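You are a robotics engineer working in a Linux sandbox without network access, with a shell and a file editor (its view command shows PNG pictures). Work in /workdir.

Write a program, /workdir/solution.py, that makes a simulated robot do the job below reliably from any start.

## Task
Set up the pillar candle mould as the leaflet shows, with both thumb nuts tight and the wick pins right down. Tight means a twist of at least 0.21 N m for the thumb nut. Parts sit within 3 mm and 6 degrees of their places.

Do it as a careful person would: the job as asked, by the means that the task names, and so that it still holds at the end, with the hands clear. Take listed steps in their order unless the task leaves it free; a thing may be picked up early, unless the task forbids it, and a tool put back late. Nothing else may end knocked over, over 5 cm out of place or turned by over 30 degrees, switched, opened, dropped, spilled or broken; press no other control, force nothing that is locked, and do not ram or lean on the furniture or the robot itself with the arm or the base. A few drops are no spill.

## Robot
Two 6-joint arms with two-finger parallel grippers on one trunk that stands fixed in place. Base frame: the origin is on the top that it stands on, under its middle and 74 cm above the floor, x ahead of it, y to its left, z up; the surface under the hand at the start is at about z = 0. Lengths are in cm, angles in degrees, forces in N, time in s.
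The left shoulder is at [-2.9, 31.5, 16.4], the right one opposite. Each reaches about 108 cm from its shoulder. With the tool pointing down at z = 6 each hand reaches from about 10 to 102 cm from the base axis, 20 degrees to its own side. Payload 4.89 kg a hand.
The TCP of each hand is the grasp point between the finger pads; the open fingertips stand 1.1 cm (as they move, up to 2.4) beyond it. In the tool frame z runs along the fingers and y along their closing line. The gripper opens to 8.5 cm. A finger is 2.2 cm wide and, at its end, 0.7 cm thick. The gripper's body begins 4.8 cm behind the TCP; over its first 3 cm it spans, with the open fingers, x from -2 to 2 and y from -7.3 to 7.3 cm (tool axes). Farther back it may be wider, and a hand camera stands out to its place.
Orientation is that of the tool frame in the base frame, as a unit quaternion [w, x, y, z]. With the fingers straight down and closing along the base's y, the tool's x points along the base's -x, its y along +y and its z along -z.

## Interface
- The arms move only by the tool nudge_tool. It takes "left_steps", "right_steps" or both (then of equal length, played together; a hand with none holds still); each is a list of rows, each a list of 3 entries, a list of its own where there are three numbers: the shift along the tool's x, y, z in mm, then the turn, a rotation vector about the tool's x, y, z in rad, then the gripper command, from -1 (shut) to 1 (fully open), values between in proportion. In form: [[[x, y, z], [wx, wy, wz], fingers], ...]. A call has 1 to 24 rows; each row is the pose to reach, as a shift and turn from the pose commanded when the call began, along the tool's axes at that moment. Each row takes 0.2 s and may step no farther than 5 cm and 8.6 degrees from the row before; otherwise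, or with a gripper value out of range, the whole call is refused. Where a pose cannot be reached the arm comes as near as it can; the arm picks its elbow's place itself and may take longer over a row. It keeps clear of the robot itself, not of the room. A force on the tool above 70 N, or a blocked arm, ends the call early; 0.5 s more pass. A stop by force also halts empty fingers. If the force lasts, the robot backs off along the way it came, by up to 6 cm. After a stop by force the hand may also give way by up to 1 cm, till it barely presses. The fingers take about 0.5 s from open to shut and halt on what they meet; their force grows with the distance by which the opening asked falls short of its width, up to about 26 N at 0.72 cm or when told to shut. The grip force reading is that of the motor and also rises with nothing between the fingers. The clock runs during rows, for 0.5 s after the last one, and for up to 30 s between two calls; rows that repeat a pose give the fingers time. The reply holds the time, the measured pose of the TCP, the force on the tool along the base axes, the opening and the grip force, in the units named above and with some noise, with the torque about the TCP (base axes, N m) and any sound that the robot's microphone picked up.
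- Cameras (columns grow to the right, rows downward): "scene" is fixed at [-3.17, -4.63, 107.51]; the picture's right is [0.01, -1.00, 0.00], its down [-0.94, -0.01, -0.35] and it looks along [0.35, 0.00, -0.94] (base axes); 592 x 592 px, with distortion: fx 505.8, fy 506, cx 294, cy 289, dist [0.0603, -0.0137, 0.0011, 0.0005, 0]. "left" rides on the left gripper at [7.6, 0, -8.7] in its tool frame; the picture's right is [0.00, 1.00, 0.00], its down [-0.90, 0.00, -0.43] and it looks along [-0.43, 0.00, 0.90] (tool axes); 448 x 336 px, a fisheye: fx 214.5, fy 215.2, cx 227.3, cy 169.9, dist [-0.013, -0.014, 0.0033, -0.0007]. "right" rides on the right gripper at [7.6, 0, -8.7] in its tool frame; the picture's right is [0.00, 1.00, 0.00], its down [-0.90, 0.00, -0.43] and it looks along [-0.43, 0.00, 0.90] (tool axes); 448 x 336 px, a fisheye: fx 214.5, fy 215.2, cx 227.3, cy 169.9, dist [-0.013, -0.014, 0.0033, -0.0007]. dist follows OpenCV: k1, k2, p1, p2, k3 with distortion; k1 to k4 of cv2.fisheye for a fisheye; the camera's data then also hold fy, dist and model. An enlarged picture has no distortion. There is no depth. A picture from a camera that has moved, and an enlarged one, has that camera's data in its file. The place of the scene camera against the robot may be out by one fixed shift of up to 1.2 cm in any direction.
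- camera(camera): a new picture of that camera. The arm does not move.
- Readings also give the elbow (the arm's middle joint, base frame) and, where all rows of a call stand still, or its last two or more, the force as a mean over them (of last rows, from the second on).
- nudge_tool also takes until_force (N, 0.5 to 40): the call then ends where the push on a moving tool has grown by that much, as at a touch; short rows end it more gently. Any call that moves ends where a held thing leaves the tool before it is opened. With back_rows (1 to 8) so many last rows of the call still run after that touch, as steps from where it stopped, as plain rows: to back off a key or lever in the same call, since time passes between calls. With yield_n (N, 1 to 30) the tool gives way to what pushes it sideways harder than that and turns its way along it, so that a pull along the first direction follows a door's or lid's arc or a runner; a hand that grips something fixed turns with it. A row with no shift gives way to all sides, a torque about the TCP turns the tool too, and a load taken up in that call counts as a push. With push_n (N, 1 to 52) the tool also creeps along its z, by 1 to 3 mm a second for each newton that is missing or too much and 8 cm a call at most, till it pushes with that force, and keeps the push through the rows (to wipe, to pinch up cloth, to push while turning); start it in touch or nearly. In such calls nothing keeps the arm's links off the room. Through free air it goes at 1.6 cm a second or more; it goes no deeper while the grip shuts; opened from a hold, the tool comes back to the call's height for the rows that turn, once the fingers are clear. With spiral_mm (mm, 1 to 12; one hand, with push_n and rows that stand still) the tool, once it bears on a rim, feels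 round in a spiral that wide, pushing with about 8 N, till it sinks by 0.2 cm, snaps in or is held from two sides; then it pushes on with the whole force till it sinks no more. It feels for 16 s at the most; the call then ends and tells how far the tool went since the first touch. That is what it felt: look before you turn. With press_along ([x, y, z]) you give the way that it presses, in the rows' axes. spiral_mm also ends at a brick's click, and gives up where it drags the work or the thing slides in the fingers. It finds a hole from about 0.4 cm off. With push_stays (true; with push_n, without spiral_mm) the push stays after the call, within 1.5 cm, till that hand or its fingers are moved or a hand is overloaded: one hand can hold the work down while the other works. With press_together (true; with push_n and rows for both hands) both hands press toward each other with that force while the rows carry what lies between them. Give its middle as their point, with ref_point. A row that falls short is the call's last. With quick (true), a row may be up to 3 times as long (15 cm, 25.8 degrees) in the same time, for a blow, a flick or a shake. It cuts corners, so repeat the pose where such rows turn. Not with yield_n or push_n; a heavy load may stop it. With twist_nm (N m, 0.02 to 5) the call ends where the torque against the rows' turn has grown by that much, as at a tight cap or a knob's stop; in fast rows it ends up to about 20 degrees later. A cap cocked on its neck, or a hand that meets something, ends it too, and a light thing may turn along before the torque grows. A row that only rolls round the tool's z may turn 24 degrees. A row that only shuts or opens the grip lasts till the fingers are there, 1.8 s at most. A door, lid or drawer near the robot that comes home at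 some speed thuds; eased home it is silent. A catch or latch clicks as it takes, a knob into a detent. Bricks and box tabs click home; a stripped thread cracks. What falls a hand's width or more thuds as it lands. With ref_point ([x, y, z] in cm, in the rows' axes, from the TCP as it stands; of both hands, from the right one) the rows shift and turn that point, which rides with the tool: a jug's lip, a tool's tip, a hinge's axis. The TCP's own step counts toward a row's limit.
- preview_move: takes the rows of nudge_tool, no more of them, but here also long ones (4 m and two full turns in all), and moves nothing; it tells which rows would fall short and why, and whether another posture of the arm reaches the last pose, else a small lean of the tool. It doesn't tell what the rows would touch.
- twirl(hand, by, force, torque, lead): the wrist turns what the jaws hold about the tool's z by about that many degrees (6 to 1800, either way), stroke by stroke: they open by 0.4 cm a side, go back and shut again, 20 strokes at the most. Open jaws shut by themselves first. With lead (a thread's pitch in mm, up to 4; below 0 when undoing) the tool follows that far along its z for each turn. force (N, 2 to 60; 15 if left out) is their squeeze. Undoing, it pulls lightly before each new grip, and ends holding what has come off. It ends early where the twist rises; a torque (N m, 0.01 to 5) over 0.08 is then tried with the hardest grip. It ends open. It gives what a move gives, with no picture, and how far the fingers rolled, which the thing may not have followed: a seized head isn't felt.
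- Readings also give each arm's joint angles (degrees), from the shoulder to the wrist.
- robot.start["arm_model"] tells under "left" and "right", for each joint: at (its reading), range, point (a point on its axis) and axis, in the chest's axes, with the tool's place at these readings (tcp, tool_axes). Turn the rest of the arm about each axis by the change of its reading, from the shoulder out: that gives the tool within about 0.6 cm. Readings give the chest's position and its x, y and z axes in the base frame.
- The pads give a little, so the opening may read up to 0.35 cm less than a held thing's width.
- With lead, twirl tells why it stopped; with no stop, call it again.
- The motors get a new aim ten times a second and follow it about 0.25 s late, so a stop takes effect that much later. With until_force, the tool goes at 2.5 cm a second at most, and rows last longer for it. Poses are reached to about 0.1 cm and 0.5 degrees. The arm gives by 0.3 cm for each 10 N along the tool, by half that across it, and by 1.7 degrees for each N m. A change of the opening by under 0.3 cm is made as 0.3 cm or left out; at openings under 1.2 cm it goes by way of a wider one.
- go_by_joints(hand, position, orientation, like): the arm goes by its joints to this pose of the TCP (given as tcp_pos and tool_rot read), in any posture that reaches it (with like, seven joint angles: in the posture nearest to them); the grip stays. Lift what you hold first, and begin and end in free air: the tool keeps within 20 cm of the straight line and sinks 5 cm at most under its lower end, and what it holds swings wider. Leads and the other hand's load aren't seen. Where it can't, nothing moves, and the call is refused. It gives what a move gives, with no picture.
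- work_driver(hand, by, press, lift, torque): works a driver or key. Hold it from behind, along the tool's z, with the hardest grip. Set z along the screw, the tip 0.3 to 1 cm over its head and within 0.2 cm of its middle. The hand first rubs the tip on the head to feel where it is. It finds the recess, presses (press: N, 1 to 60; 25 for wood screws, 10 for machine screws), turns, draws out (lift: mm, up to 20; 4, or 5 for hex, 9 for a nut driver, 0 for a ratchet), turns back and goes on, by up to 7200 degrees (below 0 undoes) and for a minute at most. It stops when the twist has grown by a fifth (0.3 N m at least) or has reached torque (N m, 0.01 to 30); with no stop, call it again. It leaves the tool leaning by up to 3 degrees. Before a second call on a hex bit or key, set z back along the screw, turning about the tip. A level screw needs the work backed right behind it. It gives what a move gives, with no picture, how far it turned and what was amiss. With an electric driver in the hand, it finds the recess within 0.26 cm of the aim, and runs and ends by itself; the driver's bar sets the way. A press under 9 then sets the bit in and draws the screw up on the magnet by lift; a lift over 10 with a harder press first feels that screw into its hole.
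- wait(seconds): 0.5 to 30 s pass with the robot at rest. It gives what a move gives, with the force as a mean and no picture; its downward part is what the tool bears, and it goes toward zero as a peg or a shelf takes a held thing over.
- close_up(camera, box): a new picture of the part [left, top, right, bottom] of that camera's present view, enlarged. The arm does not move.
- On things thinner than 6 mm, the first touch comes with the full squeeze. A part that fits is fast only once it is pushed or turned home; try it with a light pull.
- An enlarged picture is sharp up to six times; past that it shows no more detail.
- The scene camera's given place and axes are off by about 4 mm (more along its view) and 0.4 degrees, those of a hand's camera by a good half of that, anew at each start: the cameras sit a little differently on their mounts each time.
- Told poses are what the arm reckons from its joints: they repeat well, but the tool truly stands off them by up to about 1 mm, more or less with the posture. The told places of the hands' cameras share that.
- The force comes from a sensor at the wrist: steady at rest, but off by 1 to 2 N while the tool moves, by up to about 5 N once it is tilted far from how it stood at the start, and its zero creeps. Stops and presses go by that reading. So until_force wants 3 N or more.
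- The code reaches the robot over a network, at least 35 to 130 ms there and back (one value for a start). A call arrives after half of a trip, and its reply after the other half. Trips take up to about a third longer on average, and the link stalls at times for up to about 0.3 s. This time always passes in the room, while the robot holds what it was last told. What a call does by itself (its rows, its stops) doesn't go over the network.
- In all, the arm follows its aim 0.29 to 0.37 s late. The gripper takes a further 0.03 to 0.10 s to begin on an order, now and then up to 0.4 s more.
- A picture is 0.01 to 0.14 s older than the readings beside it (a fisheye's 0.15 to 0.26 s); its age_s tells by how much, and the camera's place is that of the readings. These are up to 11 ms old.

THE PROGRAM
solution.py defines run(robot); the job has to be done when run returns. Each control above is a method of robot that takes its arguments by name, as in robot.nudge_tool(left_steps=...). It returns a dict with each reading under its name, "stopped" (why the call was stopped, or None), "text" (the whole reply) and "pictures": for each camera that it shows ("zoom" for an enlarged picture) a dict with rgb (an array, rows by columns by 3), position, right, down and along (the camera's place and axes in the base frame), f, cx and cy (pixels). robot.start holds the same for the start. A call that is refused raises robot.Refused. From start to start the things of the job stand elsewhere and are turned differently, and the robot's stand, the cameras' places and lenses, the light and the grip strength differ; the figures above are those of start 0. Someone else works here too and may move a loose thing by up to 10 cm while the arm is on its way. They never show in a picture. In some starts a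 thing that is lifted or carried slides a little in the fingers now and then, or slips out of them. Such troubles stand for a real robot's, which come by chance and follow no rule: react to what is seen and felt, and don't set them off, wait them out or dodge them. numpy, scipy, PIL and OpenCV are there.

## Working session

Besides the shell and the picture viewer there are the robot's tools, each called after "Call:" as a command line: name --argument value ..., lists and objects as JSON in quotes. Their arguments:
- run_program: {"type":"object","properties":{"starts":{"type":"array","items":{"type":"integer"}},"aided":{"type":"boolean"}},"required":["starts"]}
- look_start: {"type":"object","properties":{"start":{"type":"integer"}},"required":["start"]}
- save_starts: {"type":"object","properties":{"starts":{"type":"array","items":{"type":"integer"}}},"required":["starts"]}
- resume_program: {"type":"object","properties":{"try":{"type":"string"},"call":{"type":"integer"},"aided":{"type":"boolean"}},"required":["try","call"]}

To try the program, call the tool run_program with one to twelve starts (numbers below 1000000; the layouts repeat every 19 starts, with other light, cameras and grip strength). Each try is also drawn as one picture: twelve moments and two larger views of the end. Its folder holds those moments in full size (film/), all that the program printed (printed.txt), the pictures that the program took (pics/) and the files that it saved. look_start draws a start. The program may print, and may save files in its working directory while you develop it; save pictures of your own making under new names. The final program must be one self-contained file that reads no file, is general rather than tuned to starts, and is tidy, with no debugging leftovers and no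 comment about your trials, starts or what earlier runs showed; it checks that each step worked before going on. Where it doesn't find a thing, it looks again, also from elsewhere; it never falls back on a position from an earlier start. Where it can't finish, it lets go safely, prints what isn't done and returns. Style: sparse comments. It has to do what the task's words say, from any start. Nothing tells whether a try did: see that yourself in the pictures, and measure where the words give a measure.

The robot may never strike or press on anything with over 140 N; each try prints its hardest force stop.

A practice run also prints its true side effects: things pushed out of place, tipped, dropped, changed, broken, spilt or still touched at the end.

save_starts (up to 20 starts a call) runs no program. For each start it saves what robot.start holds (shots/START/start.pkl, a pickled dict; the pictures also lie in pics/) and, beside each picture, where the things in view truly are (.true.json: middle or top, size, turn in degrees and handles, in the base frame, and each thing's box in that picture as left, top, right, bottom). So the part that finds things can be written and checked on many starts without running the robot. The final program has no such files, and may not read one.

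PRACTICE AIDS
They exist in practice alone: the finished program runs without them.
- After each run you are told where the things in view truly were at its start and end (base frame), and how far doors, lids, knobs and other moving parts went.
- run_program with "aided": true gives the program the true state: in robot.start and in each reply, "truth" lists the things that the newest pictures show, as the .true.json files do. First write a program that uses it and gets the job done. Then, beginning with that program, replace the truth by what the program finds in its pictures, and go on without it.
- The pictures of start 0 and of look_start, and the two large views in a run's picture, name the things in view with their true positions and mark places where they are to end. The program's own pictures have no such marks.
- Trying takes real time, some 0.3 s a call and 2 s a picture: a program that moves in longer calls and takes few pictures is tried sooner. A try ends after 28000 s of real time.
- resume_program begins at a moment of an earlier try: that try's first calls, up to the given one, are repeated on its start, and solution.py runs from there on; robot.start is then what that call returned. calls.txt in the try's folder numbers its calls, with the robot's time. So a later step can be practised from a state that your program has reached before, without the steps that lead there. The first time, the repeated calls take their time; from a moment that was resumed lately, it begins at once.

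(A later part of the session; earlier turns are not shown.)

```bash
cd /workdir; cat dev/p5*.py dev/p6*.py
```

```text
# ---------------------------------------------------------------- moving

class Mishap(Exception):
    """A step went wrong in a way that another attempt may mend."""


PICTURE = (448, 336)
BALL = unit([p for p in product((-1, 0, 1), repeat=3) if any(p)]) * 1.08
FIXTURES = [(np.eye(4), box((-50, 150), (-150, 150), (-10, 0)), 0.06),      # table
            (np.eye(4), box((69, 100), (-150, 150), (0, 150)), 0.6),        # walls
            (np.eye(4), box((-50, 150), (-100, -60), (0, 150)), 0.6),
            (np.eye(4), box((34, 100), (66, 100), (0, 150)), 0.6),          # shelf
            (np.eye(4), box((-12, 6.8), (-4, 4), (0, 12)), 0.8),            # camera stand
            (np.eye(4), box((-30, 0.5), (-2, 2), (0, 150)), 0.8)]


def between(A, B, step=1.0):
    """Poses along the straight way from A to B, without A."""
    distance, degrees = apart(A, B)
    d = untwist(inv(A) @ B)
    count = int(max(distance, degrees / 3) / step) + 1
    return [A @ twist(d * k / count) for k in range(1, count + 1)]


def beads(links):
    """Balls (centre, radius) that cover these links."""
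    return np.vstack([np.c_[np.linspace(a, b, round(norm(b - a) / 4) + 2),
                            np.full(round(norm(b - a) / 4) + 2, r)] for a, b, r in links])


def separation(hull, frames, halves):
    """A lower bound of the distance from a hull to each box (frame, half sizes)."""
    axes, centres = frames[:, :3, :3], frames[:, :3, 3]
    reach = (np.abs(hull.normals @ axes) * halves[:, None]).sum(2)
    local = (hull.points - centres[:, None]) @ axes
    return np.maximum((centres @ hull.normals.T + hull.offsets - reach).max(1),
                      (np.maximum(local.min(1), -local.max(1)) - halves).max(1))


class Arm:
    def __init__(self, robot, side):
        self.robot, self.side = robot, side
        self.linkage = Linkage(robot.start, side)
        self.mount = np.eye(4)      # the hand camera's true pose in its told one
        self.lens = robot.start["pictures"][side]
        self.eye = inv(self.read(robot.start).tool) @ View(self.lens, self.mount).told
        self.opening = OPEN
        self.load = None            # the thing that is held
        self.grip = None            # its pose in the tool frame
        self.calibrated = self.parked = False

    def read(self, reply):
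        w, *v = reply[self.side + "_tool_rot"]
        self.tool = pose(reply[self.side + "_tcp_pos"], Rotation.from_quat([*v, w]).as_matrix())
        self.q = np.delete(reply[self.side + "_joint angles"], 2)
        self.gap = reply[self.side + "_finger_gap"]
        self.force = np.array(reply[self.side + "_contact_force"])
        self.stopped, self.text = reply["stopped"], reply["text"]
        return self

    def take_in(self, reply):
        """Read a reply, and see that what should be in the hand still is."""
        self.read(reply)
        if self.load:
            self.load.pose = self.tool @ self.grip
            if self.gap < self.load.width * 0.3:
                thing, self.load = self.load, None
                thing.lose()
                raise Mishap(f"the {thing.name} is not in the hand")

    def hand(self, gap=None):
        gap = max(self.gap, self.opening) if gap is None else gap
        return hand(round(float(np.clip(gap, 0, OPEN)), 1))

    def solids(self):
        links = self.linkage.chain(self.q)[1]
        return ([(np.eye(4), Hull(np.vstack([a + r * BALL, b + r * BALL])), 2.0) for a, b, r in links]
                + [(self.tool, h, 2.0) for h in self.hand()])

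    def clearance(self, path, solids, gap=None, load=None, extra=0.0):
        """The least room that the arm, with a load (thing, grip), has along these tool poses.
        It counts in each solid's margins beyond the one that is needed: below zero is too near."""
        joints = [self.linkage.joints(T) for T in path]
        if any(q is None for q in joints):
            return -np.inf
        pieces = [(np.eye(4), h) for h in self.hand(gap)] + ([(load[1], load[0].bounds)] if load else [])
        frames = np.array(path)[:, None] @ np.array([T @ pose(h.centre) for T, h in pieces])
        halves = np.array([h.half for _, h in pieces])
        least, balls = 3.0, []
        for q, boxes in zip(joints[::-2], frames[::-2]):
            links = self.linkage.chain(q)[1]
            own = beads([links[0], (*links[1][:2], 6.5), links[2], links[4]])
            local = (own[:, :3] - boxes[:, None, :3, 3]) @ boxes[:, :3, :3]
            room = norm(np.maximum(np.abs(local) - halves[:, None], 0), axis=2) - own[:, 3]
            least = min(least, room.min() / 1.5 - 1)
            balls.append(beads(links[1:]))
        balls = np.vstack(balls)
        frames, halves = frames.reshape(-1, 4, 4), np.tile(halves, (len(path), 1))
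        for T, hull, margin in solids:
            back = inv(T)
            points = apply(back, balls[:, :3])
            near = hull.at_least(points) - balls[:, 3] < 3
            if near.any():
                room = (np.maximum(hull.distance(points[near]), hull.at_least(points[near])) - balls[near, 3]).min()
                least = min(least, room / max(margin, 0.6) - 1)
            near = hull.at_least(apply(back, frames[:, :3, 3])) - norm(halves, axis=1) < 4 * margin + extra
            if near.any():
                room = separation(hull, back @ frames[near], halves[near]).min()
                least = min(least, (room - extra) / margin - 1)
        return least

    def swings(self, A, B):
        """Two ways from A to B: on a straight line, and as the joints would go."""
        a, b = self.linkage.joints(A), self.linkage.joints(B)
        count = int(max(apart(A, B)[0], np.abs(a - b).max() / 1.5)) + 1
        shares = np.arange(1, count + 1) / count
        curved = [self.linkage.chain(a + k * (b - a))[0] for k in shares]
        return [pose(A[:3, 3] + k * (B - A)[:3, 3], T[:3, :3]) for k, T in zip(shares, curved)], curved

    def play(self, rows, **options):
        """Send the tool through these poses, one to a row."""
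        fingers = float(np.clip(2 * self.opening / OPEN - 1, -1, 1))
        for i in range(0, len(rows), 24):
            steps = [untwist(inv(self.tool) @ T) for T in rows[i:i + 24]]
            steps = [[(d[:3] * 10).tolist(), d[3:].tolist(), fingers] for d in steps]
            self.take_in(self.robot.nudge_tool(**{self.side + "_steps": steps}, **options))
            if self.stopped:
                break
        return self.stopped

    def follow(self, path, pace=3.5):
        """Go along a fine path, starting and ending gently."""
        rows, last, stride = [], self.tool, 1.0
        for i, T in enumerate(path):
            ahead = apart(last, path[i + 1]) if i + 1 < len(path) else (np.inf, 0)
            if max(ahead[0], ahead[1] / 2) > min(stride, pace, 1 + 0.5 * (len(path) - i)):
                rows.append(T)
                last, stride = T, stride + 1.0
        if self.play(rows):
            raise Mishap(f"the {self.side} arm {self.stopped}")

    def go(self, T, pace=3.5):
        self.follow(between(self.tool, T), pace)

    def feel(self, T, force=6.0, step=0.25):
        """Go slowly toward T; tells whether something was touched."""
        return bool(self.play(between(self.tool, T, step), until_force=force))

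    def press(self, direction, force, rows=6, **options):
        along = (self.tool[:3, :3].T @ direction).tolist()
        self.play([self.tool] * rows, push_n=force, press_along=along, **options)

    def fingers(self, opening):
        self.opening = min(opening, OPEN)
        self.play([self.tool] * 2)

    def rest(self):
        self.take_in(self.robot.wait(seconds=0.5))

    def tiles(self, low, high, size):
        """One view of this part of the picture, made of enlarged squares."""
        spots = [np.linspace(a, b - size, int(np.ceil((b - a - size) / (0.86 * size))) + 1) if b - a > size
                 else [np.clip((a + b - size) / 2, 0, n - size)] for a, b, n in zip(low, high, PICTURE)]
        boxes = [[int(x), int(y), int(x) + size, int(y) + size] for y in spots[1] for x in spots[0]]
        zooms = [self.robot.close_up(camera=self.side, box=b)["pictures"]["zoom"] for b in boxes]
        zooms = [dict(z, cx=z["cx"] - 0.5, cy=z["cy"] - 0.5) for z in zooms]
        return View(stitch(zooms) if len(zooms) > 1 else zooms[0], self.mount,
                    [(self.tool, h) for h in self.hand(self.gap)[:-2]])

    def panorama(self):
        self.rest()
        view = self.tiles((58, 6), (396, 286), 126)
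        view.blinds += [(T, hull) for T, hull, _ in self.solids()[:3]]
        if self.load:
            view.blinds += [(self.load.pose, hull) for hull in self.load.shape.hulls]
        return view

    def look(self, thing, T, border=0.8):
        """An enlarged view of a thing that is expected at pose T."""
        corners = thing.corners + border * np.sign(thing.corners - thing.bounds.centre)
        points = np.vstack([np.linspace(a, b, 5) for a, b in product(corners, corners)])
        uv = lens(self.lens, apply(inv(self.tool @ self.eye @ self.mount) @ T, points))
        low, high = [end.clip((20, 0), (428, 290)) for end in (uv.min(0), uv.max(0))]
        return self.tiles(low, high, int(np.clip(max(high - low) + 1, 80, 170)))


# ---------------------------------------------------------------- finding

class Sketch:
    """A wide view boiled down to where edges of each direction, and each hue, are near."""

    SHRINK, WAYS = 2, 12

    def __init__(self, view):
        self.view = view
        gx, gy = [cv2.Sobel(view.tone, -1, *d, scale=1 / 8) for d in ((1, 0), (0, 1))]
        way = (gx * gx - gy * gy).sum(2) + 2j * (gx * gy).sum(2)
        way = cv2.GaussianBlur(np.dstack([way.real, way.imag]), (0, 0), 1.5)
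        size, way = norm(way, axis=2), np.arctan2(way[..., 1], way[..., 0])
        strength = size / (size + (0.8 * EDGE) ** 2)
        height, width = size.shape
        uv = np.mgrid[:height:8, :width:8][::-1].reshape(2, -1).T
        rays = np.c_[(uv - [view.picture["cx"], view.picture["cy"]]) / view.f, np.ones(len(uv))]
        free = view.clear(apply(view.camera, 25 * rays)).reshape(-1, len(range(0, width, 8)))
        free = cv2.erode(free.astype(np.uint8), np.ones((3, 3)))
        self.free = self.small(np.kron(free, np.ones((8, 8)))[:height, :width] * view.picture.get("valid", 1))
        layers = []
        for k in range(self.WAYS):
            layer = strength * np.maximum(np.cos(way - 2 * np.pi * k / self.WAYS), 0) ** 2
            layer = cv2.dilate(self.small(layer), cv2.getStructuringElement(cv2.MORPH_ELLIPSE, (5, 5)))
            layers.append(cv2.GaussianBlur(layer, (0, 0), 1.2))
        busy = cv2.blur(np.mean(layers, axis=0), (15, 15))
        self.layers = ((np.array(layers) - busy) * self.free).astype(np.float16)
        self.hsv = cv2.cvtColor(self.small(view.rgb / 255), cv2.COLOR_RGB2HSV)

    def small(self, image):
        return cv2.resize(image.astype(np.float32), None, fx=1 / self.SHRINK, fy=1 / self.SHRINK,
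                          interpolation=cv2.INTER_AREA)

    def cells(self, points):
        uv = self.view.project(points) / self.SHRINK + 0.25
        return (uv[..., 1].clip(0, self.free.shape[0] - 1).astype(int),
                uv[..., 0].clip(0, self.free.shape[1] - 1).astype(int))

    def tinted(self, colour):
        hue, tolerance, saturation, shiny = colour
        off = np.abs((self.hsv[..., 0] - hue + 180) % 360 - 180)
        mask = (off < tolerance) & (self.hsv[..., 1] > saturation) & (self.hsv[..., 2] > 0.15)
        if shiny:
            mask |= (self.hsv[..., 2] > 0.95) & (self.hsv[..., 1] < saturation)
        mask = cv2.morphologyEx(mask.astype(np.float32), cv2.MORPH_OPEN, np.ones((2, 2)))
        return cv2.dilate(mask, np.ones((7, 7))) * self.free

    def support(self, shape, T, offsets, count=48):
        """For the shape at T shifted by each small offset: the edges found, and the share in sight."""
        rows = shape.seen(apply(inv(T), self.view.camera[:3, 3]), shape.sparse)
        if not len(rows):
            return np.zeros((2, len(offsets)))
        total = np.cumsum(rows[:, 13])
        rows = rows[np.searchsorted(total, (np.arange(count) + 0.5) / count * total[-1])]
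        points = apply(T, rows[:, :3])
        du, dv = (self.view.project(points + 0.01 * rows[:, 3:6] @ T[:3, :3].T) - self.view.project(points)).T
        ways = np.round(np.arctan2(du, -dv) / np.pi * self.WAYS).astype(int) % self.WAYS
        v, u = self.cells(points + offsets[:, None])
        return np.array([self.layers[ways, v, u].mean(1, dtype=float), self.free[v, u].mean(1)])


def stances(thing, tilt):
    """Poses with the middle over the origin that cover the ways to rest with this tilt."""
    if tilt % 180 == 0:
        yaws, rolls = np.arange(0, 360 / thing.fold, min(20, 50 / norm(thing.bounds.half[:2]))), [0]
    elif tilt < 80:
        yaws, rolls = range(0, 360, 45), np.arange(0, 360 / thing.fold, 30)
    else:
        yaws, rolls = np.arange(0, 180 if thing.flips else 360, min(20, 50 / norm(thing.bounds.half))), [0]
    for yaw, roll, floor in product(yaws, rolls, thing.floors):
        yield thing.resting(turn(Z, yaw) @ turn(X, tilt) @ turn(Z, roll) @ pose(-thing.bounds.centre), floor)


def candidates(thing, sketches, grid, tilt, count):
    """The likeliest poses of a thing whose middle is over one of these points."""
    masks = [s.tinted(thing.colour) for s in sketches] if thing.colour else None
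    found = []
    for T in stances(thing, tilt):
        spots = grid
        if masks:
            cells = [s.cells(grid + apply(T, thing.solids[-1][0].centre)) for s in sketches]
            hits = sum(m[c] for m, c in zip(masks, cells))
            spots = grid[hits > 0.55 * sum(s.free[c] for s, c in zip(sketches, cells))]
        blocks = np.floor(spots[:, :2] / 14) @ [1, 100]
        for block in np.unique(blocks):
            near = spots[blocks == block]
            centre = near.mean(0)
            edges, sight = sum(s.support(thing.distant, pose(centre) @ T, near - centre) for s in sketches)
            merit = edges / (sight + 0.5)
            for _ in range(3):
                k = np.argmax(merit)
                found.append((merit[k], pose(near[k]) @ T))
                merit[norm(near - near[k], axis=1) < 2.5] = -1
    chosen = []
    for merit, T in sorted(found, key=lambda f: -f[0]):
        if merit > 0.12 and len(chosen) < count and not any(thing.alike(T, P, 1.2, 14) for P in chosen):
            chosen.append(T)
    return chosen


def sight(thing, T, view, blinds):
    """The share of a thing at pose T that is in plain view."""
    return view.clear(apply(T, thing.shape.sparse[::5, :3]), blinds).mean()


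def refine(thing, T, views, blinds):
    """Fit a rough pose to the wide views that show it best; gives the score and the pose."""
    def worth(view):
        return sight(thing, T, view, blinds) / norm(view.camera[:3, 3] - T[:3, 3])

    views, shape = sorted(views, key=worth)[-3:], thing.distant
    spread = (0.5, 0.5, 0.5, 7, 7, 8) if thing.width else (0.5, 0.5, 0.1, 0.1, 0.1, 3)
    T, quality = fit(shape, T, views, spread, (0.8, 0.4, 0.15), blinds)
    if quality > 0.3:
        T, quality = fit(shape, T, views, spread, (0.4, 0.15), blinds)
    flat = thing.level(T)
    if flat is not None and quality > 0.3:
        T, quality = fit(shape, flat, views, (0.3, 0.3, 0.1, 0, 0, 4), (0.25, 0.15), blinds)
    seen = sum(sight(thing, T, view, blinds) for view in views)
    return score(shape, T, views, blinds, slack=1.5) * min(1, 0.4 + 0.4 * seen), T


def spot(thing, sketches, area, others, count=1):
    """Likely (score, pose) for so many things of this sort in the area (x0, x1, y0, y1)."""
    grid = np.mgrid[area[0]:area[1]:0.6, area[2]:area[3]:0.6, :1].reshape(3, -1).T
    for t in others:
        for hull in t.shape.hulls if not t.flat else ():
            level = apply(t.pose, hull.centre)[2] * Z if t.width else Z
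            grid = grid[hull.distance(apply(inv(t.pose), grid + level)) > 0.4]
    views = [s.view for s in sketches]
    blinds = [(t.pose, h) for t in others for h in t.shape.hulls if not t.flat]
    found = []
    for tilt in (0, *thing.tilts):
        handicap = 0.12 if tilt == 180 else 0.02 if tilt else 0
        for T in candidates(thing, sketches, grid, tilt, count + (2 if thing.colour else 6)):
            quality, T = refine(thing, T, views, blinds)
            found.append((quality - handicap, T))
        if count == 1 and any(quality > 0.64 for quality, _ in found):
            break
    return found
```

```bash
cd /workdir; cat dev/p7*.py
```

```text
# ---------------------------------------------------------------- the bench

TABLE = (6, 58, -66, 66)
AREAS = {"mould base": (16, 48, -22, 26), "leaflet": (48, 70, -18, 18), "basket": (48, 72, 26, 58),
         "tube board": (22, 46, 10, 50), "clamp board": (22, 46, -48, -6),
         "left": (8, 56, 0, 64), "right": (8, 56, -64, 10)}
# All but the last on the left keep that arm's shoulder from sweeping over the table.
LOOKOUTS = {"left": [(38, 2, 0), (36, 13, 90), (30, 14, 135), (48, 11, 60), (38, 32, 0), (32, 40, 140)],
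            "right": [(38, -28, 0), (32, -16, -90), (30, -30, -140), (36, -2, 0), (40, -42, -60)]}
PARKS = {"left": [(28, 56, 34), (32, 44, 34), (42, 26, 40)], "right": [(32, -42, 34), (38, -34, 38)]}
SURE = 0.42     # the score from which a thing counts as seen


class Bench:
    """What stands where, and the ways to move and look among it."""

    def __init__(self, robot):
        self.robot = robot
        self.arms = self.left, self.right = Arm(robot, "left"), Arm(robot, "right")
        self.arm = self.left        # the one at work
        self.base, self.bar = make_base(), make_bar()
        self.seals = [make_seal(*m[:3]) for m in MOULDS]
        self.tubes = [make_tube(*m[:3]) for m in MOULDS]
        self.nuts = [make_nut() for _ in STUDS]
        self.pins = [make_pin() for _ in MOULDS]
        self.parts = [*self.seals, *self.tubes, self.bar, *self.nuts, *self.pins]
        self.boards = [make_tube_board(), make_clamp_board()]
        self.props = [make_leaflet(), make_basket(), *self.boards]

    @property
    def idle(self):
        return self.right if self.arm is self.left else self.left

    def known(self, *but):
        return [t for t in (self.base, *self.parts, *self.props)
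                if t.pose is not None and t not in (*but, self.arm.load)
                and (t.seat is None or self.base.pose is not None)]

    def loose(self, *but):
        return [t for t in self.known(*but) if t.width and t.seat is None]

    def blinds(self, *but):
        held = [self.arm.load] if self.arm.load not in (None, *but) else []
        return [(t.pose, h) for t in self.known(*but) + held for h, _ in t.solids]

    def solids(self, *but):
        things = [(t.pose, h, margin if t.seat is None else 0.05)
                  for t in self.known(*but) for h, margin in t.solids]
        return FIXTURES + things + self.idle.solids()

    def put_at(self, thing, T):
        """Note a thing's pose; what is seated goes with the base."""
        thing.pose = T
        if thing is self.base:
            for t in self.parts:
                if t.seat is not None:
                    t.pose = T @ t.seat

    def route(self, A, B, load=None, slack=0.0):
        """A free way between two tool poses with a load (thing, grip), as low as may be."""
        arm, solids = self.arm, self.solids(load and load[0])

        def room(path, extra=0.0):
            return arm.clearance(path, solids, load and load[0].width, load, extra)

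        def rise(T, level):
            outward, need = unit((T[:3, 3] - arm.linkage.shoulder) * [1, 1, 0]), min(-slack, room([T]) - 0.1)
            ways = (-T[:3, 2], outward, unit([36 - T[0, 3], -T[1, 3], 0]))
            for step in [0 * Z] + [length * way for length in (6, 12, 20) for way in ways]:
                P = pose(step) @ T
                leg = [T] + between(T, P) + between(P, shift(z=max(0, level - P[2, 3])) @ P)
                if room(leg[-1:]) >= 0 and room(leg) >= need:
                    return leg

        if room([B]) < -0.5 or arm.linkage.joints(A) is None:
            return None
        for lift in (0, 2, 4, 7, 10, 14, 19, 25):
            up, down = [rise(T, min(A[2, 3], B[2, 3]) + lift) for T in (A, B)]
            if up and down:
                extra = 0.8 if lift < 14 else 0.2
                for across in arm.swings(up[-1], down[-1]):
                    if room(across, extra) >= 0:
                        return up + across + down[::-1]
        return None

    def travel(self, *choices):
        """Go to the first of these poses that there is a way to; tells whether there was."""
        load = self.arm.load and (self.arm.load, self.arm.grip)
        for slack, B in product((0, 0.45), choices):
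            path = self.route(self.arm.tool, B, load, slack)
            if path is not None:
                self.arm.parked = False
                self.arm.follow(path, 2.5 if self.arm.load else 4.0)
                return True
        return False

    def reach(self, *choices):
        if not self.travel(*choices):
            raise Mishap(f"no free way for the {self.arm.side} arm")

    def park(self):
        if not self.arm.parked:
            self.arm.opening = OPEN
            self.reach(*[upright(at) for at in PARKS[self.arm.side]])
            self.arm.parked = True

    def use(self, arm):
        """Make room for this arm to work."""
        if arm is not self.arm:
            self.park()
            self.arm = arm
        if not arm.calibrated and self.base.pose is not None:
            self.calibrate()

    def calibrate(self):
        """Find how the hand camera sits, from views of the base with the wrist rolled."""
        arm, base, views = self.arm, self.base, []
        at = np.r_[base.pose[:2, 3].clip((24, -12), (38, 10)), 24]
        for yaw in (0, 100, -100):
            self.reach(upright(at, yaw * arm.linkage.sign))
            arm.rest()
            views.append(arm.look(base, base.pose))
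        T, mount, quality = fit_mount(base.shape, base.pose, views, self.blinds(base))
        if quality < 0.35:
            base.lose(refuted=True)
            raise Mishap("the base isn't where it was")
        self.put_at(base, T)
        arm.mount, arm.calibrated = mount, True

    def watch(self, thing, spread, reaches=(0.6, 0.25, 0.1), axes=np.eye(3)):
        """Look at a thing where it is expected; gives its pose and the score of the fit."""
        view = self.arm.look(thing, thing.pose, reaches[0] + 0.2)
        return fit(thing.shape, thing.pose, [view], spread, reaches, self.blinds(thing), axes)

    def update(self, thing, doubt=0.4):
        """Take a closer look at a thing that rests somewhere."""
        flat = thing.level(thing.pose)
        spin = 12 * doubt if thing.bounds.half.max() < 8 else 3 * doubt
        if flat is not None:
            self.put_at(thing, flat)
            spin *= thing.fold != ROUND or abs(flat[2, 2]) < 0.5
            T, quality = self.watch(thing, (doubt, doubt, 0.12, 0.1, 0.1, spin))
        else:
            spread = (doubt, doubt, doubt, spin, spin, spin * (thing.fold != ROUND))
            T, quality = self.watch(thing, spread, axes=thing.pose[:3, :3])
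        if quality < SURE:
            thing.lose(refuted=True)
            raise Mishap(f"the {thing.name} isn't where it was")
        self.put_at(thing, T)

    def review(self, thing):
        """See that the things round this one haven't been moved."""
        view = self.arm.panorama()
        near = [t for t in self.loose(thing) if norm(t.middle - thing.middle) < 20]
        gone = [t for t in near if sight(t, t.pose, view, self.blinds(t)) > 0.7 and
                fit(t.shape, t.pose, [view], (0.3, 0.3, 0.2, 2, 2, 3), (0.5, 0.2), self.blinds(t))[1] < 0.27]
        for t in gone:
            t.lose(refuted=True)
        if gone:
            raise Mishap(f"the {gone[0].name} isn't where it was")

    def glance(self, lookouts, height=33):
        """Wide views from those of these (x, y, yaw) that the arm can get to."""
        if not self.arm.load:
            self.arm.opening = OPEN
        return [Sketch(self.arm.panorama()) for x, y, yaw in lookouts
                if self.travel(upright((x, y, height), yaw))]

    def doubt(self, thing, T):
        """What speaks against a pose: it is afloat or sunk in something, or was found wrong before."""
        points = apply(T, thing.shape.sparse[:, :3])
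        gap = min([points[:, 2].min()] + [h.distance(apply(inv(t.pose), points)).min()
                                          for t in self.known() for h, _ in t.solids])
        racked = thing in self.pins and T[2, 2] > 0.9
        misfit = 0 if racked or not thing.width else max(0, abs(gap) - 0.35)
        return 0.6 * misfit + 0.1 * sum(thing.alike(T, P, 1.0, 15) for P in thing.refuted)

    def identify(self, things, sketches, area=None):
        """Give these things the poses that the views bear out best, each to one thing only.
        Gives those of them that want a closer look."""
        finds, unsure = [], []
        for name in dict.fromkeys(t.name for t in things if t.pose is None and sketches):
            same = [t for t in things if t.name == name and t.pose is None]
            where = area or AREAS.get(name, AREAS[self.arm.side])
            finds += [(quality - self.doubt(t, T), T, t)
                      for quality, T in spot(same[0], sketches, where, self.known(), len(same)) for t in same]
        for quality, T, thing in sorted(finds, key=lambda f: -f[0]):
            middle = apply(T, thing.bounds.centre)
            taken = thing.width and any(h.distance(apply(inv(t.pose), middle)) < 0.3
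                                        for t in self.known() if t.width for h in t.shape.hulls)
            if thing.pose is None and quality > (0.28 if thing.colour else SURE) and not taken:
                self.put_at(thing, T)
                if quality < 0.6 and not thing.colour:
                    unsure.append(thing)
        return unsure

    def above(self, point):
        """The place nearest to this point that the hand can look down from."""
        shoulder = self.arm.linkage.shoulder[:2]
        out = point[:2] - shoulder
        return np.clip(shoulder + unit(out) * max(norm(out), 29), (12, -46), (46, 52))

    def confirm(self, things):
        """Look at these things from nearer by; those that aren't there go missing."""
        for thing in things:
            at, sign = (*self.above(thing.middle), 24), self.arm.linkage.sign
            if self.travel(*[upright(at, yaw * sign) for yaw in (0, 60, 120, -60)]):
                self.arm.rest()
                view = self.arm.look(thing, thing.pose, 1.5)
                quality, T = refine(thing, thing.pose, [view], self.blinds(thing))
                if quality > 0.4:
                    thing.pose = T
                elif sight(thing, T, view, self.blinds(thing)) > 0.7:
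                    thing.lose(refuted=True)

    def survey(self):
        """Look over this arm's side of the table."""
        arm, lookouts = self.arm, LOOKOUTS[self.arm.side]
        props, parts = (self.props[:3], self.parts[:6]) if arm is self.left else (self.props[3:], self.parts[6:])
        sketches = self.glance(lookouts[:3])
        self.identify([self.base], sketches)
        self.use(arm)
        for sketch in sketches:
            sketch.view.mount = arm.mount
        self.identify(props, sketches)
        if arm is self.left:
            sketches += self.glance(lookouts[3:-1])
            self.identify(props, sketches)
        self.confirm(self.identify(parts, sketches))
        if any(t.pose is None for t in (self.base, *parts)):
            self.identify([self.base, *parts], sketches + self.glance(lookouts[len(sketches):]))

    def search(self, thing):
        """Look for a thing round where it was, and then all over the table."""
        arm, sketches = self.arm, []
        if thing.last is not None:
            x, y = thing.last[:2]
            sketches = self.glance([(*self.above(thing.last), yaw * arm.linkage.sign) for yaw in (0, 120, -110)], 26)
            self.identify([thing], sketches, (max(x - 15, 6), min(x + 15, 64), y - 15, y + 15))
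        for lookouts in LOOKOUTS[arm.side][:3], LOOKOUTS[arm.side][3:]:
            if thing.pose is None:
                sketches += self.glance(lookouts)
                self.identify([thing], sketches, TABLE)
```

```bash
cd /workdir; cat dev/p8*.py; cat dev/x_log.py
```

```text
# ---------------------------------------------------------------- the job

HOVER = 5.0     # how far the hand stands off a grip before it goes in
PLAY = 1.2      # how much wider than a thing the fingers open
PITCHES = (0, 10, -10, 20, -20, 30, -30, 45, -45, 55, -55, 70, -70, 90, -90, 120, -120)
ATTEMPTS = 12
THREAD = 1.0    # mm a turn
SNUG, TIGHT = 0.15, 0.33    # N m
DROP = 1.0      # how far short of home a pin is let go


def grip_for(thing, pitch):
    """The thing's pose in the tool frame when the hand takes it with this lean."""
    if abs(pitch) > 90:     # for one that is upside down
        return grip_for(thing, np.sign(pitch) * 180 - pitch) @ shift(z=2 * thing.bounds.centre[2]) @ turn(Y, 180)
    if abs(pitch) == 45 and thing.kind == "pin":    # for one that lies
        return inv(upright((0, 0, SHANK), 0, pitch) @ shift(-0.3 * np.sign(pitch), 0, -tip(thing.width)))
    corner = 0.9 * np.clip(pitch / 30, -1, 1)
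    rise = (1.1 - abs(corner)) * np.sin(np.radians(abs(pitch)))
    depth = np.clip(abs(pitch) / 45 - 1, 0, 1) * min(1.2, thing.width / 2 - 0.3)
    return inv(upright((0, 0, thing.low + rise), 0, pitch) @ shift(corner, 0, depth - tip(thing.width)))


def cheapest(options):
    return sorted(options, key=lambda option: option[0])


def lean(grip):
    """The angle between a held thing's axis and the fingers."""
    return angle(grip[:3, 2], -Z)


class Job(Bench):
    def __init__(self, robot):
        super().__init__(robot)
        self.troubles = 0       # mishaps in this step
        self.misses = 0         # tries to seat the held thing
        self.surveyed = set()
        self.chance = np.random.default_rng(0)
        # For each part: where it sits on the base, and how far above that it begins to go in.
        xs = [m[3] for m in MOULDS]
        self.goals = {self.bar: (shift(z=RIM), STUD - RIM)}
        self.goals.update({t: (shift(x, 0, PLATE - RECESS), RECESS) for t, x in zip(self.seals, xs)})
        self.goals.update({t: (shift(x, 0, RIM - TUBE), 1.3) for t, x in zip(self.tubes, xs)})
        self.goals.update({t: (shift(x, 0, STUD - NUT / 2), NUT / 2) for t, x in zip(self.nuts, STUDS)})
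        self.goals.update({t: (shift(x, 0, RIM + BAR - SHANK + DROP), SHANK - DROP)
                           for t, x in zip(self.pins, xs)})

    def ease(self, thing, T, grip, solids):
        """The room that the hand has to take or leave a thing at T; below zero it isn't free."""
        tool = T @ inv(grip)
        way = [tool @ shift(z=-k) for k in np.arange(0, HOVER + 0.5)] + [shift(z=3) @ tool]
        room = self.arm.clearance(way, solids + [(T, h, 0.02) for h in thing.shape.hulls], thing.width + PLAY)
        return min(room, self.arm.clearance([tool], solids, thing.width)) if room >= 0 else room

    def ways(self, thing, place, grip, but=(), count=1):
        """Of the poses that are the same as this place, the best for this grip, as (cost, pose)."""
        options = []
        for T in [place @ S for S in thing.twins]:
            tool = T @ inv(grip)
            q = self.arm.linkage.joints(tool) if tool[2, 2] < -0.45 else None
            if q is not None:
                options.append((angle(tool[:3, 2], -Z) / 20 + (abs(q[5]) / 150) ** 2
                                + self.chance.random() * max(0, self.troubles - 1) / 2, T))
        solids, found = self.solids(thing, *but), []
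        for cost, T in cheapest(options):
            if len(found) >= count and cost > found[count - 1][0]:
                break
            room = self.ease(thing, T, grip, solids)
            if room >= 0:
                found = cheapest(found + [(cost + 1 / (room + 0.5) - 1 / 3.5, T)])
        return found[:count]

    def seatings(self, thing, grip):
        if lean(grip) > (50 if thing in self.pins else 35):
            return []
        return self.ways(thing, self.base.pose @ self.goals[thing][0], grip, count=3)

    def plans(self, thing, to_seat, but=()):
        """Ways (cost, pose, grip) to take a thing, the best first."""
        found = []
        for pitch in PITCHES:
            grip, least = grip_for(thing, pitch), abs(pitch) / 20 + max(0, abs(pitch) - 45) / 5
            while found and found[0][0] < least:
                yield found.pop(0)
            takes = self.ways(thing, thing.pose, grip, but, 3)
            if takes and to_seat:
                least += min([5] + [cost for cost, _ in self.seatings(thing, grip)])
            found = cheapest(found + [(cost + least, T, grip) for cost, T in takes])
        yield from found

    def plan(self, thing, to_seat):
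        """The best (pose, grip) to take a thing with that the arm can get to and away from."""
        arm = self.arm
        for _, T, grip in islice(self.plans(thing, to_seat), 12):
            arm.opening, tool = thing.width + PLAY, T @ inv(grip)
            aloft = upright((36, 10 * arm.linkage.sign, 28))
            if (self.route(arm.tool, tool @ shift(z=-HOVER))
                    and (thing in self.pins or self.route(shift(z=1.5) @ tool, aloft, (thing, grip)))):
                return T, grip
        return None

    def fetch(self, thing, due):
        """Pick up a thing, or else a part that is in the way of it."""
        for arm in sorted(self.arms, key=lambda a: norm(thing.middle - a.linkage.shoulder) - 15 * (a is self.arm)):
            self.use(arm)
            plan = self.plan(thing, thing is due)
            if plan:
                return self.take(thing, *plan)
            ideal = list(islice(self.plans(thing, False, self.loose()), 3))
            for t in self.loose(thing):
                solids = [(t.pose, *solid) for solid in t.solids]
                if any(self.ease(thing, T, grip, solids) < 0 for _, T, grip in ideal):
                    plan = self.plan(t, False)
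                    if plan:
                        return self.take(t, *plan)
        thing.lose()
        raise Mishap(f"the hands can't get at the {thing.name}")

    def approach(self, thing, T, grip):
        """Bring the open fingers round a thing, looking at it on the way."""
        arm = self.arm
        thing.pose, arm.opening = T, thing.width + PLAY
        back = T @ inv(grip) @ shift(z=-HOVER)
        self.reach(shift(z=max(0, 15 - back[2, 3])) @ back, back)
        arm.rest()
        self.update(thing)
        if self.troubles < 4 and thing.seat is None:
            self.review(thing)
        for away in (HOVER, 0):
            if self.ease(thing, thing.pose, grip, self.solids(thing)) < -0.6:
                raise Mishap(f"no room round the {thing.name}")
            tool = thing.pose @ inv(grip)
            arm.go(tool @ shift(z=-max(away, 3)), 2.0)
            if not away and arm.feel(tool) and apart(arm.tool, tool)[0] > 0.3:
                raise Mishap(f"the fingers met something by the {thing.name}")
            arm.rest()
            self.update(thing, 0.2)
        arm.go(thing.pose @ inv(grip))

    def take(self, thing, T, grip):
        arm = self.arm
        self.approach(thing, T, grip)
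        arm.load, arm.grip, thing.seat, self.misses = thing, grip, None, 0
        arm.fingers(0)
        self.lift()

    def lift(self):
        """Go straight up till the hand and what it holds are clear."""
        arm, solids = self.arm, self.solids()
        load = arm.load and (arm.load, arm.grip)
        poses = [shift(z=k) @ arm.tool for k in np.arange(1.5, 13)]
        poses[1:] = takewhile(lambda T: arm.clearance([T], [], load=load) >= 0, poses[1:])
        arm.go(next((T for T in poses if arm.clearance([T], solids, load=load, extra=0.3) >= 0), poses[0]), 1.2)

    def regard(self):
        """See how the held thing sits in the fingers."""
        arm, thing = self.arm, self.arm.load
        arm.rest()
        view = arm.look(thing, thing.pose, 1.2)
        squash = np.diag([1, min(1, arm.gap / thing.width) if thing in self.seals else 1, 1, 1])
        pivot = pose(inv(arm.grip)[:3, 3] + inv(arm.grip)[:3, 2] * 1.5)
        spin, fits = 1.5 * (thing.fold != ROUND), []
        for spread, reaches, handicap in [((0.2, 0.1, 0.2, 1.2, 3, spin), (0.5, 0.25, 0.1), 0),
                                          ((0.6, 0.1, 0.6, 2, 12, spin), (1.2, 0.6, 0.25, 0.1), 0.05)]:
            T, quality = fit(thing.shape, thing.pose @ squash, [view], spread, reaches, self.blinds(thing),
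                             arm.tool[:3, :3], apply(thing.pose, pivot[:3, 3]))
            fits.append((quality - handicap, T @ inv(squash)))
        quality, T = max(fits, key=lambda f: f[0])
        if quality > 0.3:
            thing.pose, arm.grip = T, inv(arm.tool) @ T

    def release(self):
        """Let go and draw back."""
        arm, thing = self.arm, self.arm.load
        arm.load = None
        arm.fingers(max(arm.gap, thing.width) + PLAY)
        arm.go(arm.tool @ shift(z=-HOVER), 1.5)
        arm.rest()

    def aim(self, thing, seat):
        """Look at what a part goes into; gives the pose of its seat."""
        self.update(self.base, 0.3)
        if thing in self.pins:
            T, quality = self.watch(self.bar, (0.1, 0.1, 0.1, 0.3, 0.3, 0.3), (0.3, 0.1))
            if quality > SURE:
                return T @ inv(self.bar.seat) @ seat
        return self.base.pose @ seat

    def insert(self, thing, T):
        """Line the held thing up over its seat and push it home."""
        arm, entry = self.arm, self.goals[thing][1]
        seat = inv(self.base.pose) @ T
        for _ in range(5):
            self.regard()
            T = self.aim(thing, seat)
            if self.ease(thing, T, arm.grip, self.solids()) < -0.6:
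                raise Mishap(f"the {thing.name} has shifted in the fingers")
            tool = shift(z=entry + 0.35) @ T @ inv(arm.grip)
            distance, degrees = apart(tool @ arm.grip, thing.pose)
            arm.go(tool, 1.0)
            if distance < 0.15 and degrees < 1.0:
                break
        self.misses += 1
        pin = thing in self.pins
        arm.feel(shift(z=0 if pin else -0.4) @ T @ inv(arm.grip), 4 if pin else 6)
        for force in {"seal": (15, 30, 48), "tube": (15, 30, 48), "pin": ()}.get(thing.kind, (8,)):
            arm.press(-Z, force)
            if not 0.2 < thing.pose[2, 3] - T[2, 3] < entry - 0.1:
                break
        if not -0.5 < thing.pose[2, 3] - T[2, 3] < (1.0 if pin else 0.22):
            raise Mishap(f"the {thing.name} didn't go in")
        self.release()
        thing.pose = T
        found, quality = self.watch(thing, (0.2, 0.2, 0.6 if pin else 0.3, 2, 2, 3 * (thing.fold != ROUND)))
        if quality < SURE or not thing.alike(found, T, 1.2 if pin else 0.3, 5):
            thing.lose()
            raise Mishap(f"the {thing.name} isn't seated")
        thing.seat = seat
        self.base.distant = self.base.distant.plus(thing.distant, seat)

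    def free_places(self, thing):
        """Spots with room all round, nearest first."""
        spots = np.mgrid[24:50:2.0, -20:52:2.0, :1].reshape(3, -1).T
        spots = spots[[min(norm((p - a.linkage.shoulder)[:2]) for a in self.arms) > 29 for p in spots]]
        room, radius = np.full(len(spots), 11.0), norm(thing.bounds.half[:2])
        for t in self.known():
            for hull, _ in t.solids:
                distance = hull.distance(apply(inv(t.pose), spots + Z * hull.centre[2] * (t.width is None)
                                               + Z * t.middle[2] * (t.width is not None)))
                if t is self.boards[0]:
                    spots[distance < 0, 2] = BOARD
                    distance = np.where(np.abs(distance) > radius, np.inf, 0)
                room = np.minimum(room, distance)
        cost = norm(spots - thing.middle, axis=1) / 8 - room
        return [spots[k] for k in np.argsort(cost) if room[k] > radius + 2.5]

    def set_down(self):
        """Stand the held thing on a free spot, as upright as the grip allows."""
        arm, thing = self.arm, self.arm.load
        self.regard()
        spots = self.free_places(thing)[3 * self.troubles:][:40:4]
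        tilts = {"pin": (87, -87, 60, -60), "tube": (0, 90, -90)}.get(thing.kind, (0, 30, -30, 60, -60, 75, -75))
        for tilt, at in product(tilts, spots):
            options = []
            for yaw in range(0, 360, 30):
                T = pose(at) @ turn(Z, yaw) @ turn(Y, tilt) @ pose(-thing.bounds.centre)
                T = thing.resting(T, at[2])
                tool = T @ inv(arm.grip)
                q = arm.linkage.joints(tool) if tool[2, 2] < -0.45 else None
                if q is not None:
                    options.append((apart(arm.tool, tool)[1] + abs(q[5]) / 2, T))
            regrips = [grip_for(thing, pitch) for pitch in ((45, -45) if abs(tilt) > 80 else (0,))]
            for _, T in cheapest(options):
                if (self.ease(thing, T, arm.grip, self.solids()) > 0.5
                        and (0 < abs(tilt) < 80 or any(self.ways(thing, T, grip) for grip in regrips))
                        and self.travel(shift(z=1.5) @ T @ inv(arm.grip))):
                    self.regard()
                    arm.go(shift(z=0.8) @ T @ inv(arm.grip), 1.0)
                    arm.feel(shift(z=-0.6) @ T @ inv(arm.grip), 4)
                    self.release()
                    thing.pose = T
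                    return thing.lose() if 0 < abs(tilt) < 80 else self.update(thing)
        raise Mishap(f"no place to put the {thing.name} down")

    def locate(self, thing):
        """Make sure that this thing, the base, and whatever went missing have a pose."""
        if not self.arm.load and thing.last is None and thing.pose is None:
            self.use(self.left if thing in self.parts[:6] else self.right)
        if not self.arm.load and self.arm not in self.surveyed:
            self.survey()
            self.surveyed.add(self.arm)
        for t in (self.base, *self.parts):
            needed = t in (self.base, thing)
            if t.pose is None and (needed or t.last is not None):
                self.search(t)
                if t.pose is None and needed and not self.arm.load:
                    self.use(self.idle)
                    self.search(t)
                if t.pose is None and needed:
                    raise Mishap(f"the {t.name} is nowhere to be seen")
                t.last = None

    def install(self, thing):
        """One attempt to get a part onto its seat; tells whether it is there."""
        self.locate(thing)
        if not self.arm.load:
            swept = [t for t in self.loose() if t.middle[2] > 3.5 and t.kind == "tube"
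                     and any(norm((t.middle - a.linkage.shoulder)[:2]) < 23.5 for a in self.arms)]
            self.fetch(swept[0] if swept else thing, thing)
        arm, entry = self.arm, self.goals[thing][1]
        for _, T in self.seatings(thing, arm.grip) if arm.load is thing and self.misses < 3 else ():
            if self.travel(shift(z=entry + 2) @ T @ inv(arm.grip)):
                self.insert(thing, T)
                return True
        self.set_down()
        return False

    def facing(self, thing, grip):
        """The pose of a seated thing that suits this grip, for an arm that has room there."""
        for arm in (self.right, self.left):
            self.use(arm)
            for _, T in self.ways(thing, thing.pose, grip):
                return T
        raise Mishap(f"no room round the {thing.name}")

    def twirl(self, turns, torque):
        """Turn what is between the fingers, for as long as it goes; tells whether it took the torque."""
        arm, calls = self.arm, int(np.ceil(abs(turns) / 3.3))
        for _ in range(calls):
            arm.read(self.robot.twirl(hand=arm.side, by=360 * turns / calls, torque=torque,
                                      lead=THREAD * np.sign(turns)))
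            arm.opening = arm.gap
            if arm.stopped:
                break
        return "torque asked" in (arm.stopped or "")

    def screw(self, nut, turns, torque):
        """Turn a nut on its stud; tells whether it has come down on the bar and taken the torque."""
        self.locate(nut)
        if nut.seat is None and not self.install(nut):
            return False
        grip, seat = grip_for(nut, 0), nut.seat
        self.approach(nut, self.facing(nut, grip), grip)
        arm, held = self.arm, self.twirl(turns, torque)
        arm.go(arm.tool @ shift(z=-HOVER), 1.5)
        arm.rest()
        self.update(self.base, 0.3)
        sunk = min(seat[2, 3] - RIM - BAR, np.inf if held else turns * THREAD / 10)
        nut.pose = shift(z=-sunk) @ self.base.pose @ seat
        nut.pose, quality = self.watch(nut, (0.1, 0.1, 0.4, 0.5, 0.5, 15))
        nut.seat = inv(self.base.pose) @ nut.pose
        if quality < SURE:
            nut.lose()
            raise Mishap("the thumb nut isn't on its stud")
        if held and nut.seat[2, 3] > RIM + BAR + 0.38:
            self.unscrew(nut)
            raise Mishap("the thumb nut bound on its thread")
        return held

    def unscrew(self, nut):
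        grip = grip_for(nut, 0)
        self.approach(nut, self.facing(nut, grip), grip)
        self.twirl(-3, 2 * TIGHT)
        self.arm.fingers(nut.width + PLAY)
        nut.seat = None

    def push_down(self, pin):
        """Press a pin home with the shut fingers; tells whether its head is on the bar."""
        self.locate(pin)
        if pin.seat is None and not self.install(pin):
            return False
        grip = inv(upright((0, 0, PIN)) @ shift(z=-tip(0)))
        pin.seat = shift(z=-DROP) @ self.goals[pin][0]
        pin.pose = self.base.pose @ pin.seat
        seat = inv(self.base.pose) @ self.facing(pin, grip)
        arm = self.arm
        arm.opening = 4
        self.reach(shift(z=4) @ self.base.pose @ seat @ inv(grip))
        arm.rest()
        T = self.aim(pin, seat)
        tool = T @ inv(grip)
        arm.fingers(0)
        arm.go(shift(z=2.2) @ tool, 1.0)
        arm.feel(shift(z=-0.4) @ tool)
        for force in (30, 52):
            arm.press(-Z, force, 8)
        short = arm.tool[2, 3] - tool[2, 3]
        arm.go(shift(z=4) @ tool, 1.5)
        arm.fingers(4)
        arm.rest()
        found, quality = self.watch(pin, (0.1, 0.1, 0.4, 0.5, 0.5, 0))
        if quality < SURE:
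            pin.lose()
            raise Mishap("the wick pin isn't in its hole")
        return short < 0.2 and pin.alike(found, T, 0.3, 6)

    def recover(self):
        """Get the hand clear after a mishap."""
        arm = self.arm
        try:
            arm.rest()
        except Mishap:
            pass
        if not arm.load and arm.opening < 1:
            arm.fingers(arm.gap + 3)
        self.lift()

    def persist(self, what, action, *arguments):
        """Repeat an action till it tells that it has worked; tells whether it did."""
        troubled, self.troubles = False, 0
        for _ in range(ATTEMPTS):
            try:
                if troubled:
                    self.recover()
                troubled = False
                if action(*arguments):
                    return True
            except (Mishap, self.robot.Refused) as mishap:
                print(f"{what}: {mishap}")
                troubled = True
                self.troubles += 1
        return False

    def begin(self):
        self.arm = self.right
        self.use(self.left)
        return True

    def run_down(self, nut):
        """Turn a nut nearly down: drawn tight ahead of the other, it would lever the bar up."""
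        return self.screw(nut, 6, SNUG) or nut.seat is not None

    def finish(self):
        if self.arm.load:
            self.set_down()
        self.park()
        return True

    def steps(self):
        first, second = self.nuts
        yield "making room", self.begin
        for thing in [*self.seals, *self.tubes, self.bar, *self.nuts]:
            yield "placing the " + thing.name, self.install, thing
        yield "running a thumb nut down", self.run_down, first
        for nut, torque in [(second, SNUG), (first, TIGHT), (second, TIGHT), (first, TIGHT)]:
            yield "tightening the thumb nuts", self.screw, nut, 9.9, torque
        for pin, mould in zip(self.pins, MOULDS):
            yield f"setting the {mould[0]} tube's wick pin", self.push_down, pin


def run(robot):
    job = Job(robot)
    steps = list(job.steps())
    while steps and job.persist(*steps[0]):
        steps.pop(0)
    if not job.persist("drawing back", job.finish):
        steps.append(("drawing back",))
    if steps:
        print("Not done: " + ", ".join(dict.fromkeys(step[0] for step in steps)) + ".")
    else:
        print("The mould is set up.")


# ---- dev only
import pickle, time, os, traceback
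from PIL import Image
np.set_printoptions(precision=2, suppress=True, linewidth=170)
LOG = dict(n=0, truth=None, t=0, call=0, t0=time.time())
def things_of(r):
    t = r.get('truth')
    return (t['things'] if isinstance(t, dict) else t) or []
class Spy:
    def __init__(s, robot):
        s.r = robot; s.start = robot.start; s.Refused = robot.Refused
    def __getattr__(s, name):
        def f(**k):
            r = getattr(s.r, name)(**k); LOG['call'] += 1
            if 'truth' in r: LOG['truth'] = things_of(r)
            LOG['t'] = r.get('t', LOG['t'])
            side = k.get('hand') or ('left' if 'left_steps' in k else 'right')
            snd = {a: b for a, b in r.items() if 'sound' in a or 'hear' in a}
            odd = [l for l in r['text'].split('\n') if any(w in l for w in ('sound', 'thud', 'click', 'crack', 'heard'))]
            if odd: say('!! sound', odd)
            if name == 'twirl' or r.get('stopped') or 'push_n' in k or 'twist_nm' in k or snd:
                say('   ', name, {a: b for a, b in k.items() if 'steps' not in a and a != 'press_along'}, '->', (r.get('stopped') or '')[:(200 if name == 'twirl' else 90)], '|',
                    ' '.join(l for l in r['text'].split('\n') if not l.startswith(('left_', 'right_', 'chest', 't:')))[:400] if name == 'twirl' else '', snd or '',
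                    r.get(side + '_tcp_pos'), r.get(side + '_contact_force'), r.get(side + '_finger_gap'))
            return r
        return f
def say(*a):
    with open('log.txt', 'a') as f: print(f"[{LOG['call']} {LOG['t']:.0f}s]", *a, file=f)
_print = print
def print(*a, **k):
    _print(*a, **k)
    if 'file' not in k: say('!!', *a)
def show(T): return f"({T[0,3]:.2f},{T[1,3]:.2f},{T[2,3]:.2f}) y{heading(T):.0f} t{angle(T[:3,2],Z):.1f}"
def error(thing, T):
    tr = [t for t in (LOG['truth'] or []) if 'centre' in t and thing.name.split()[0] in t['name'] and thing.name.split()[-1] in t['name']]
    mid = apply(T, thing.bounds.centre)
    if not tr: return ''
    t = min(tr, key=lambda t: norm(mid - t['centre']))
    return f"err {mid - t['centre']} tt{t.get('tilt', 0)}"
def overlay(views, items, k=1):
    LOG['n'] += 1
    for j, v in enumerate(views):
        im = np.ascontiguousarray(v.rgb.copy())
        for shape, T, blinds in items:
            t = trace(shape, T, v, 0, blinds)
            if t:
                for p, s in zip(t['uv'], agreement(t['offset'], t['strength'])):
                    cv2.circle(im, (int(p[0] * 16), int(p[1] * 16)), 14, (0, 255, 0) if s > .4 else (255, 0, 0), -1, cv2.LINE_AA, 4)
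        Image.fromarray(im).save(f"v{LOG['n']:03d}_{j}.jpg", quality=80)
    return LOG['n']
def wrap(cls, name):
    def deco(g):
        f = getattr(cls, name); setattr(cls, name, lambda s, *a, **k: g(f, s, *a, **k))
    return deco
@wrap(Arm, 'look')
def _(f, s, *a, **k):
    LOG['view'] = f(s, *a, **k); return LOG['view']
@wrap(Bench, 'watch')
def _(f, s, thing, *a, **k):
    T, q = f(s, thing, *a, **k)
    say(f"#{overlay([LOG['view']], [(thing.shape, T, s.blinds(thing))])} watch", thing.name, show(T), f'q={q:.2f}', 'mv', np.array(apart(thing.pose, T)), error(thing, T))
    return T, q
@wrap(Job, 'regard')
def _(f, s, *a, **k):
    g = s.arm.grip; t = s.arm.load; r = f(s, *a, **k); T = t.pose
    if t in s.seals:
        S_ = s.arm.tool @ np.diag([1, min(1, s.arm.gap / t.width), 1, 1]) @ inv(s.arm.tool); T = S_ @ T
    say(f"#{overlay([LOG['view']], [(t.shape, T, s.blinds(t))])} regard", t.name, show(T), f"q={score(t.shape, T, [LOG['view']], s.blinds(t)):.2f} gap {s.arm.gap}",
        'dg', untwist(inv(g) @ s.arm.grip) * [1, 1, 1, 57, 57, 57], error(t, T))
    return r
@wrap(Bench, 'identify')
def _(f, s, things, sketches, *a, **k):
    miss = [t for t in things if t.pose is None]; t0 = time.process_time(); res = f(s, things, sketches, *a, **k)
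    views = [x.view for x in sketches]
    for t in miss:
        say('  identify', t.name, 'MISSING' if t.pose is None else f'{show(t.pose)} q={score(t.distant, t.pose, views, s.blinds(t), 1.5):.2f} ' + error(t, t.pose))
    if any(t.width for t in miss):
        say(f"#{overlay(views, [(t.distant, t.pose, s.blinds(t)) for t in s.known()])} identified cpu {time.process_time() - t0:.0f}", [t.name for t in res])
    return res
@wrap(Bench, 'calibrate')
def _(f, s):
    f(s); say('calibrated', s.arm.side, untwist(s.arm.mount) * [1, 1, 1, 57, 57, 57], show(s.base.pose), error(s.base, s.base.pose))
@wrap(Job, 'take')
def _(f, s, thing, T, grip):
    say('TAKE', s.arm.side, thing.name, show(T), f'lean {lean(grip):.0f}'); return f(s, thing, T, grip)
@wrap(Job, 'insert')
def _(f, s, thing, T):
    say('INSERT', thing.name, show(T)); return f(s, thing, T)
@wrap(Job, 'set_down')
def _(f, s):
    say('SET DOWN', s.arm.load.name); return f(s)
@wrap(Job, 'persist')
def _(f, s, what, *a):
    try: pickle.dump(dict(things=[(t.pose, t.seat, t.last) for t in (s.base, *s.parts, *s.props)], mounts=[(x.mount, x.calibrated, x.parked) for x in s.arms], arm=s.arm.side), open(f"state{LOG['call']}.pkl", 'wb'))
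    except Exception: pass
    say('==', what, f"real {time.time() - LOG['t0']:.0f} cpu {time.process_time():.0f}"); return f(s, what, *a)
_run = run
def run(robot):
    try: _run(Spy(robot))
    except Exception: say(traceback.format_exc()); raise
    say('END', f"real {time.time() - LOG['t0']:.0f} cpu {time.process_time():.0f}")
```

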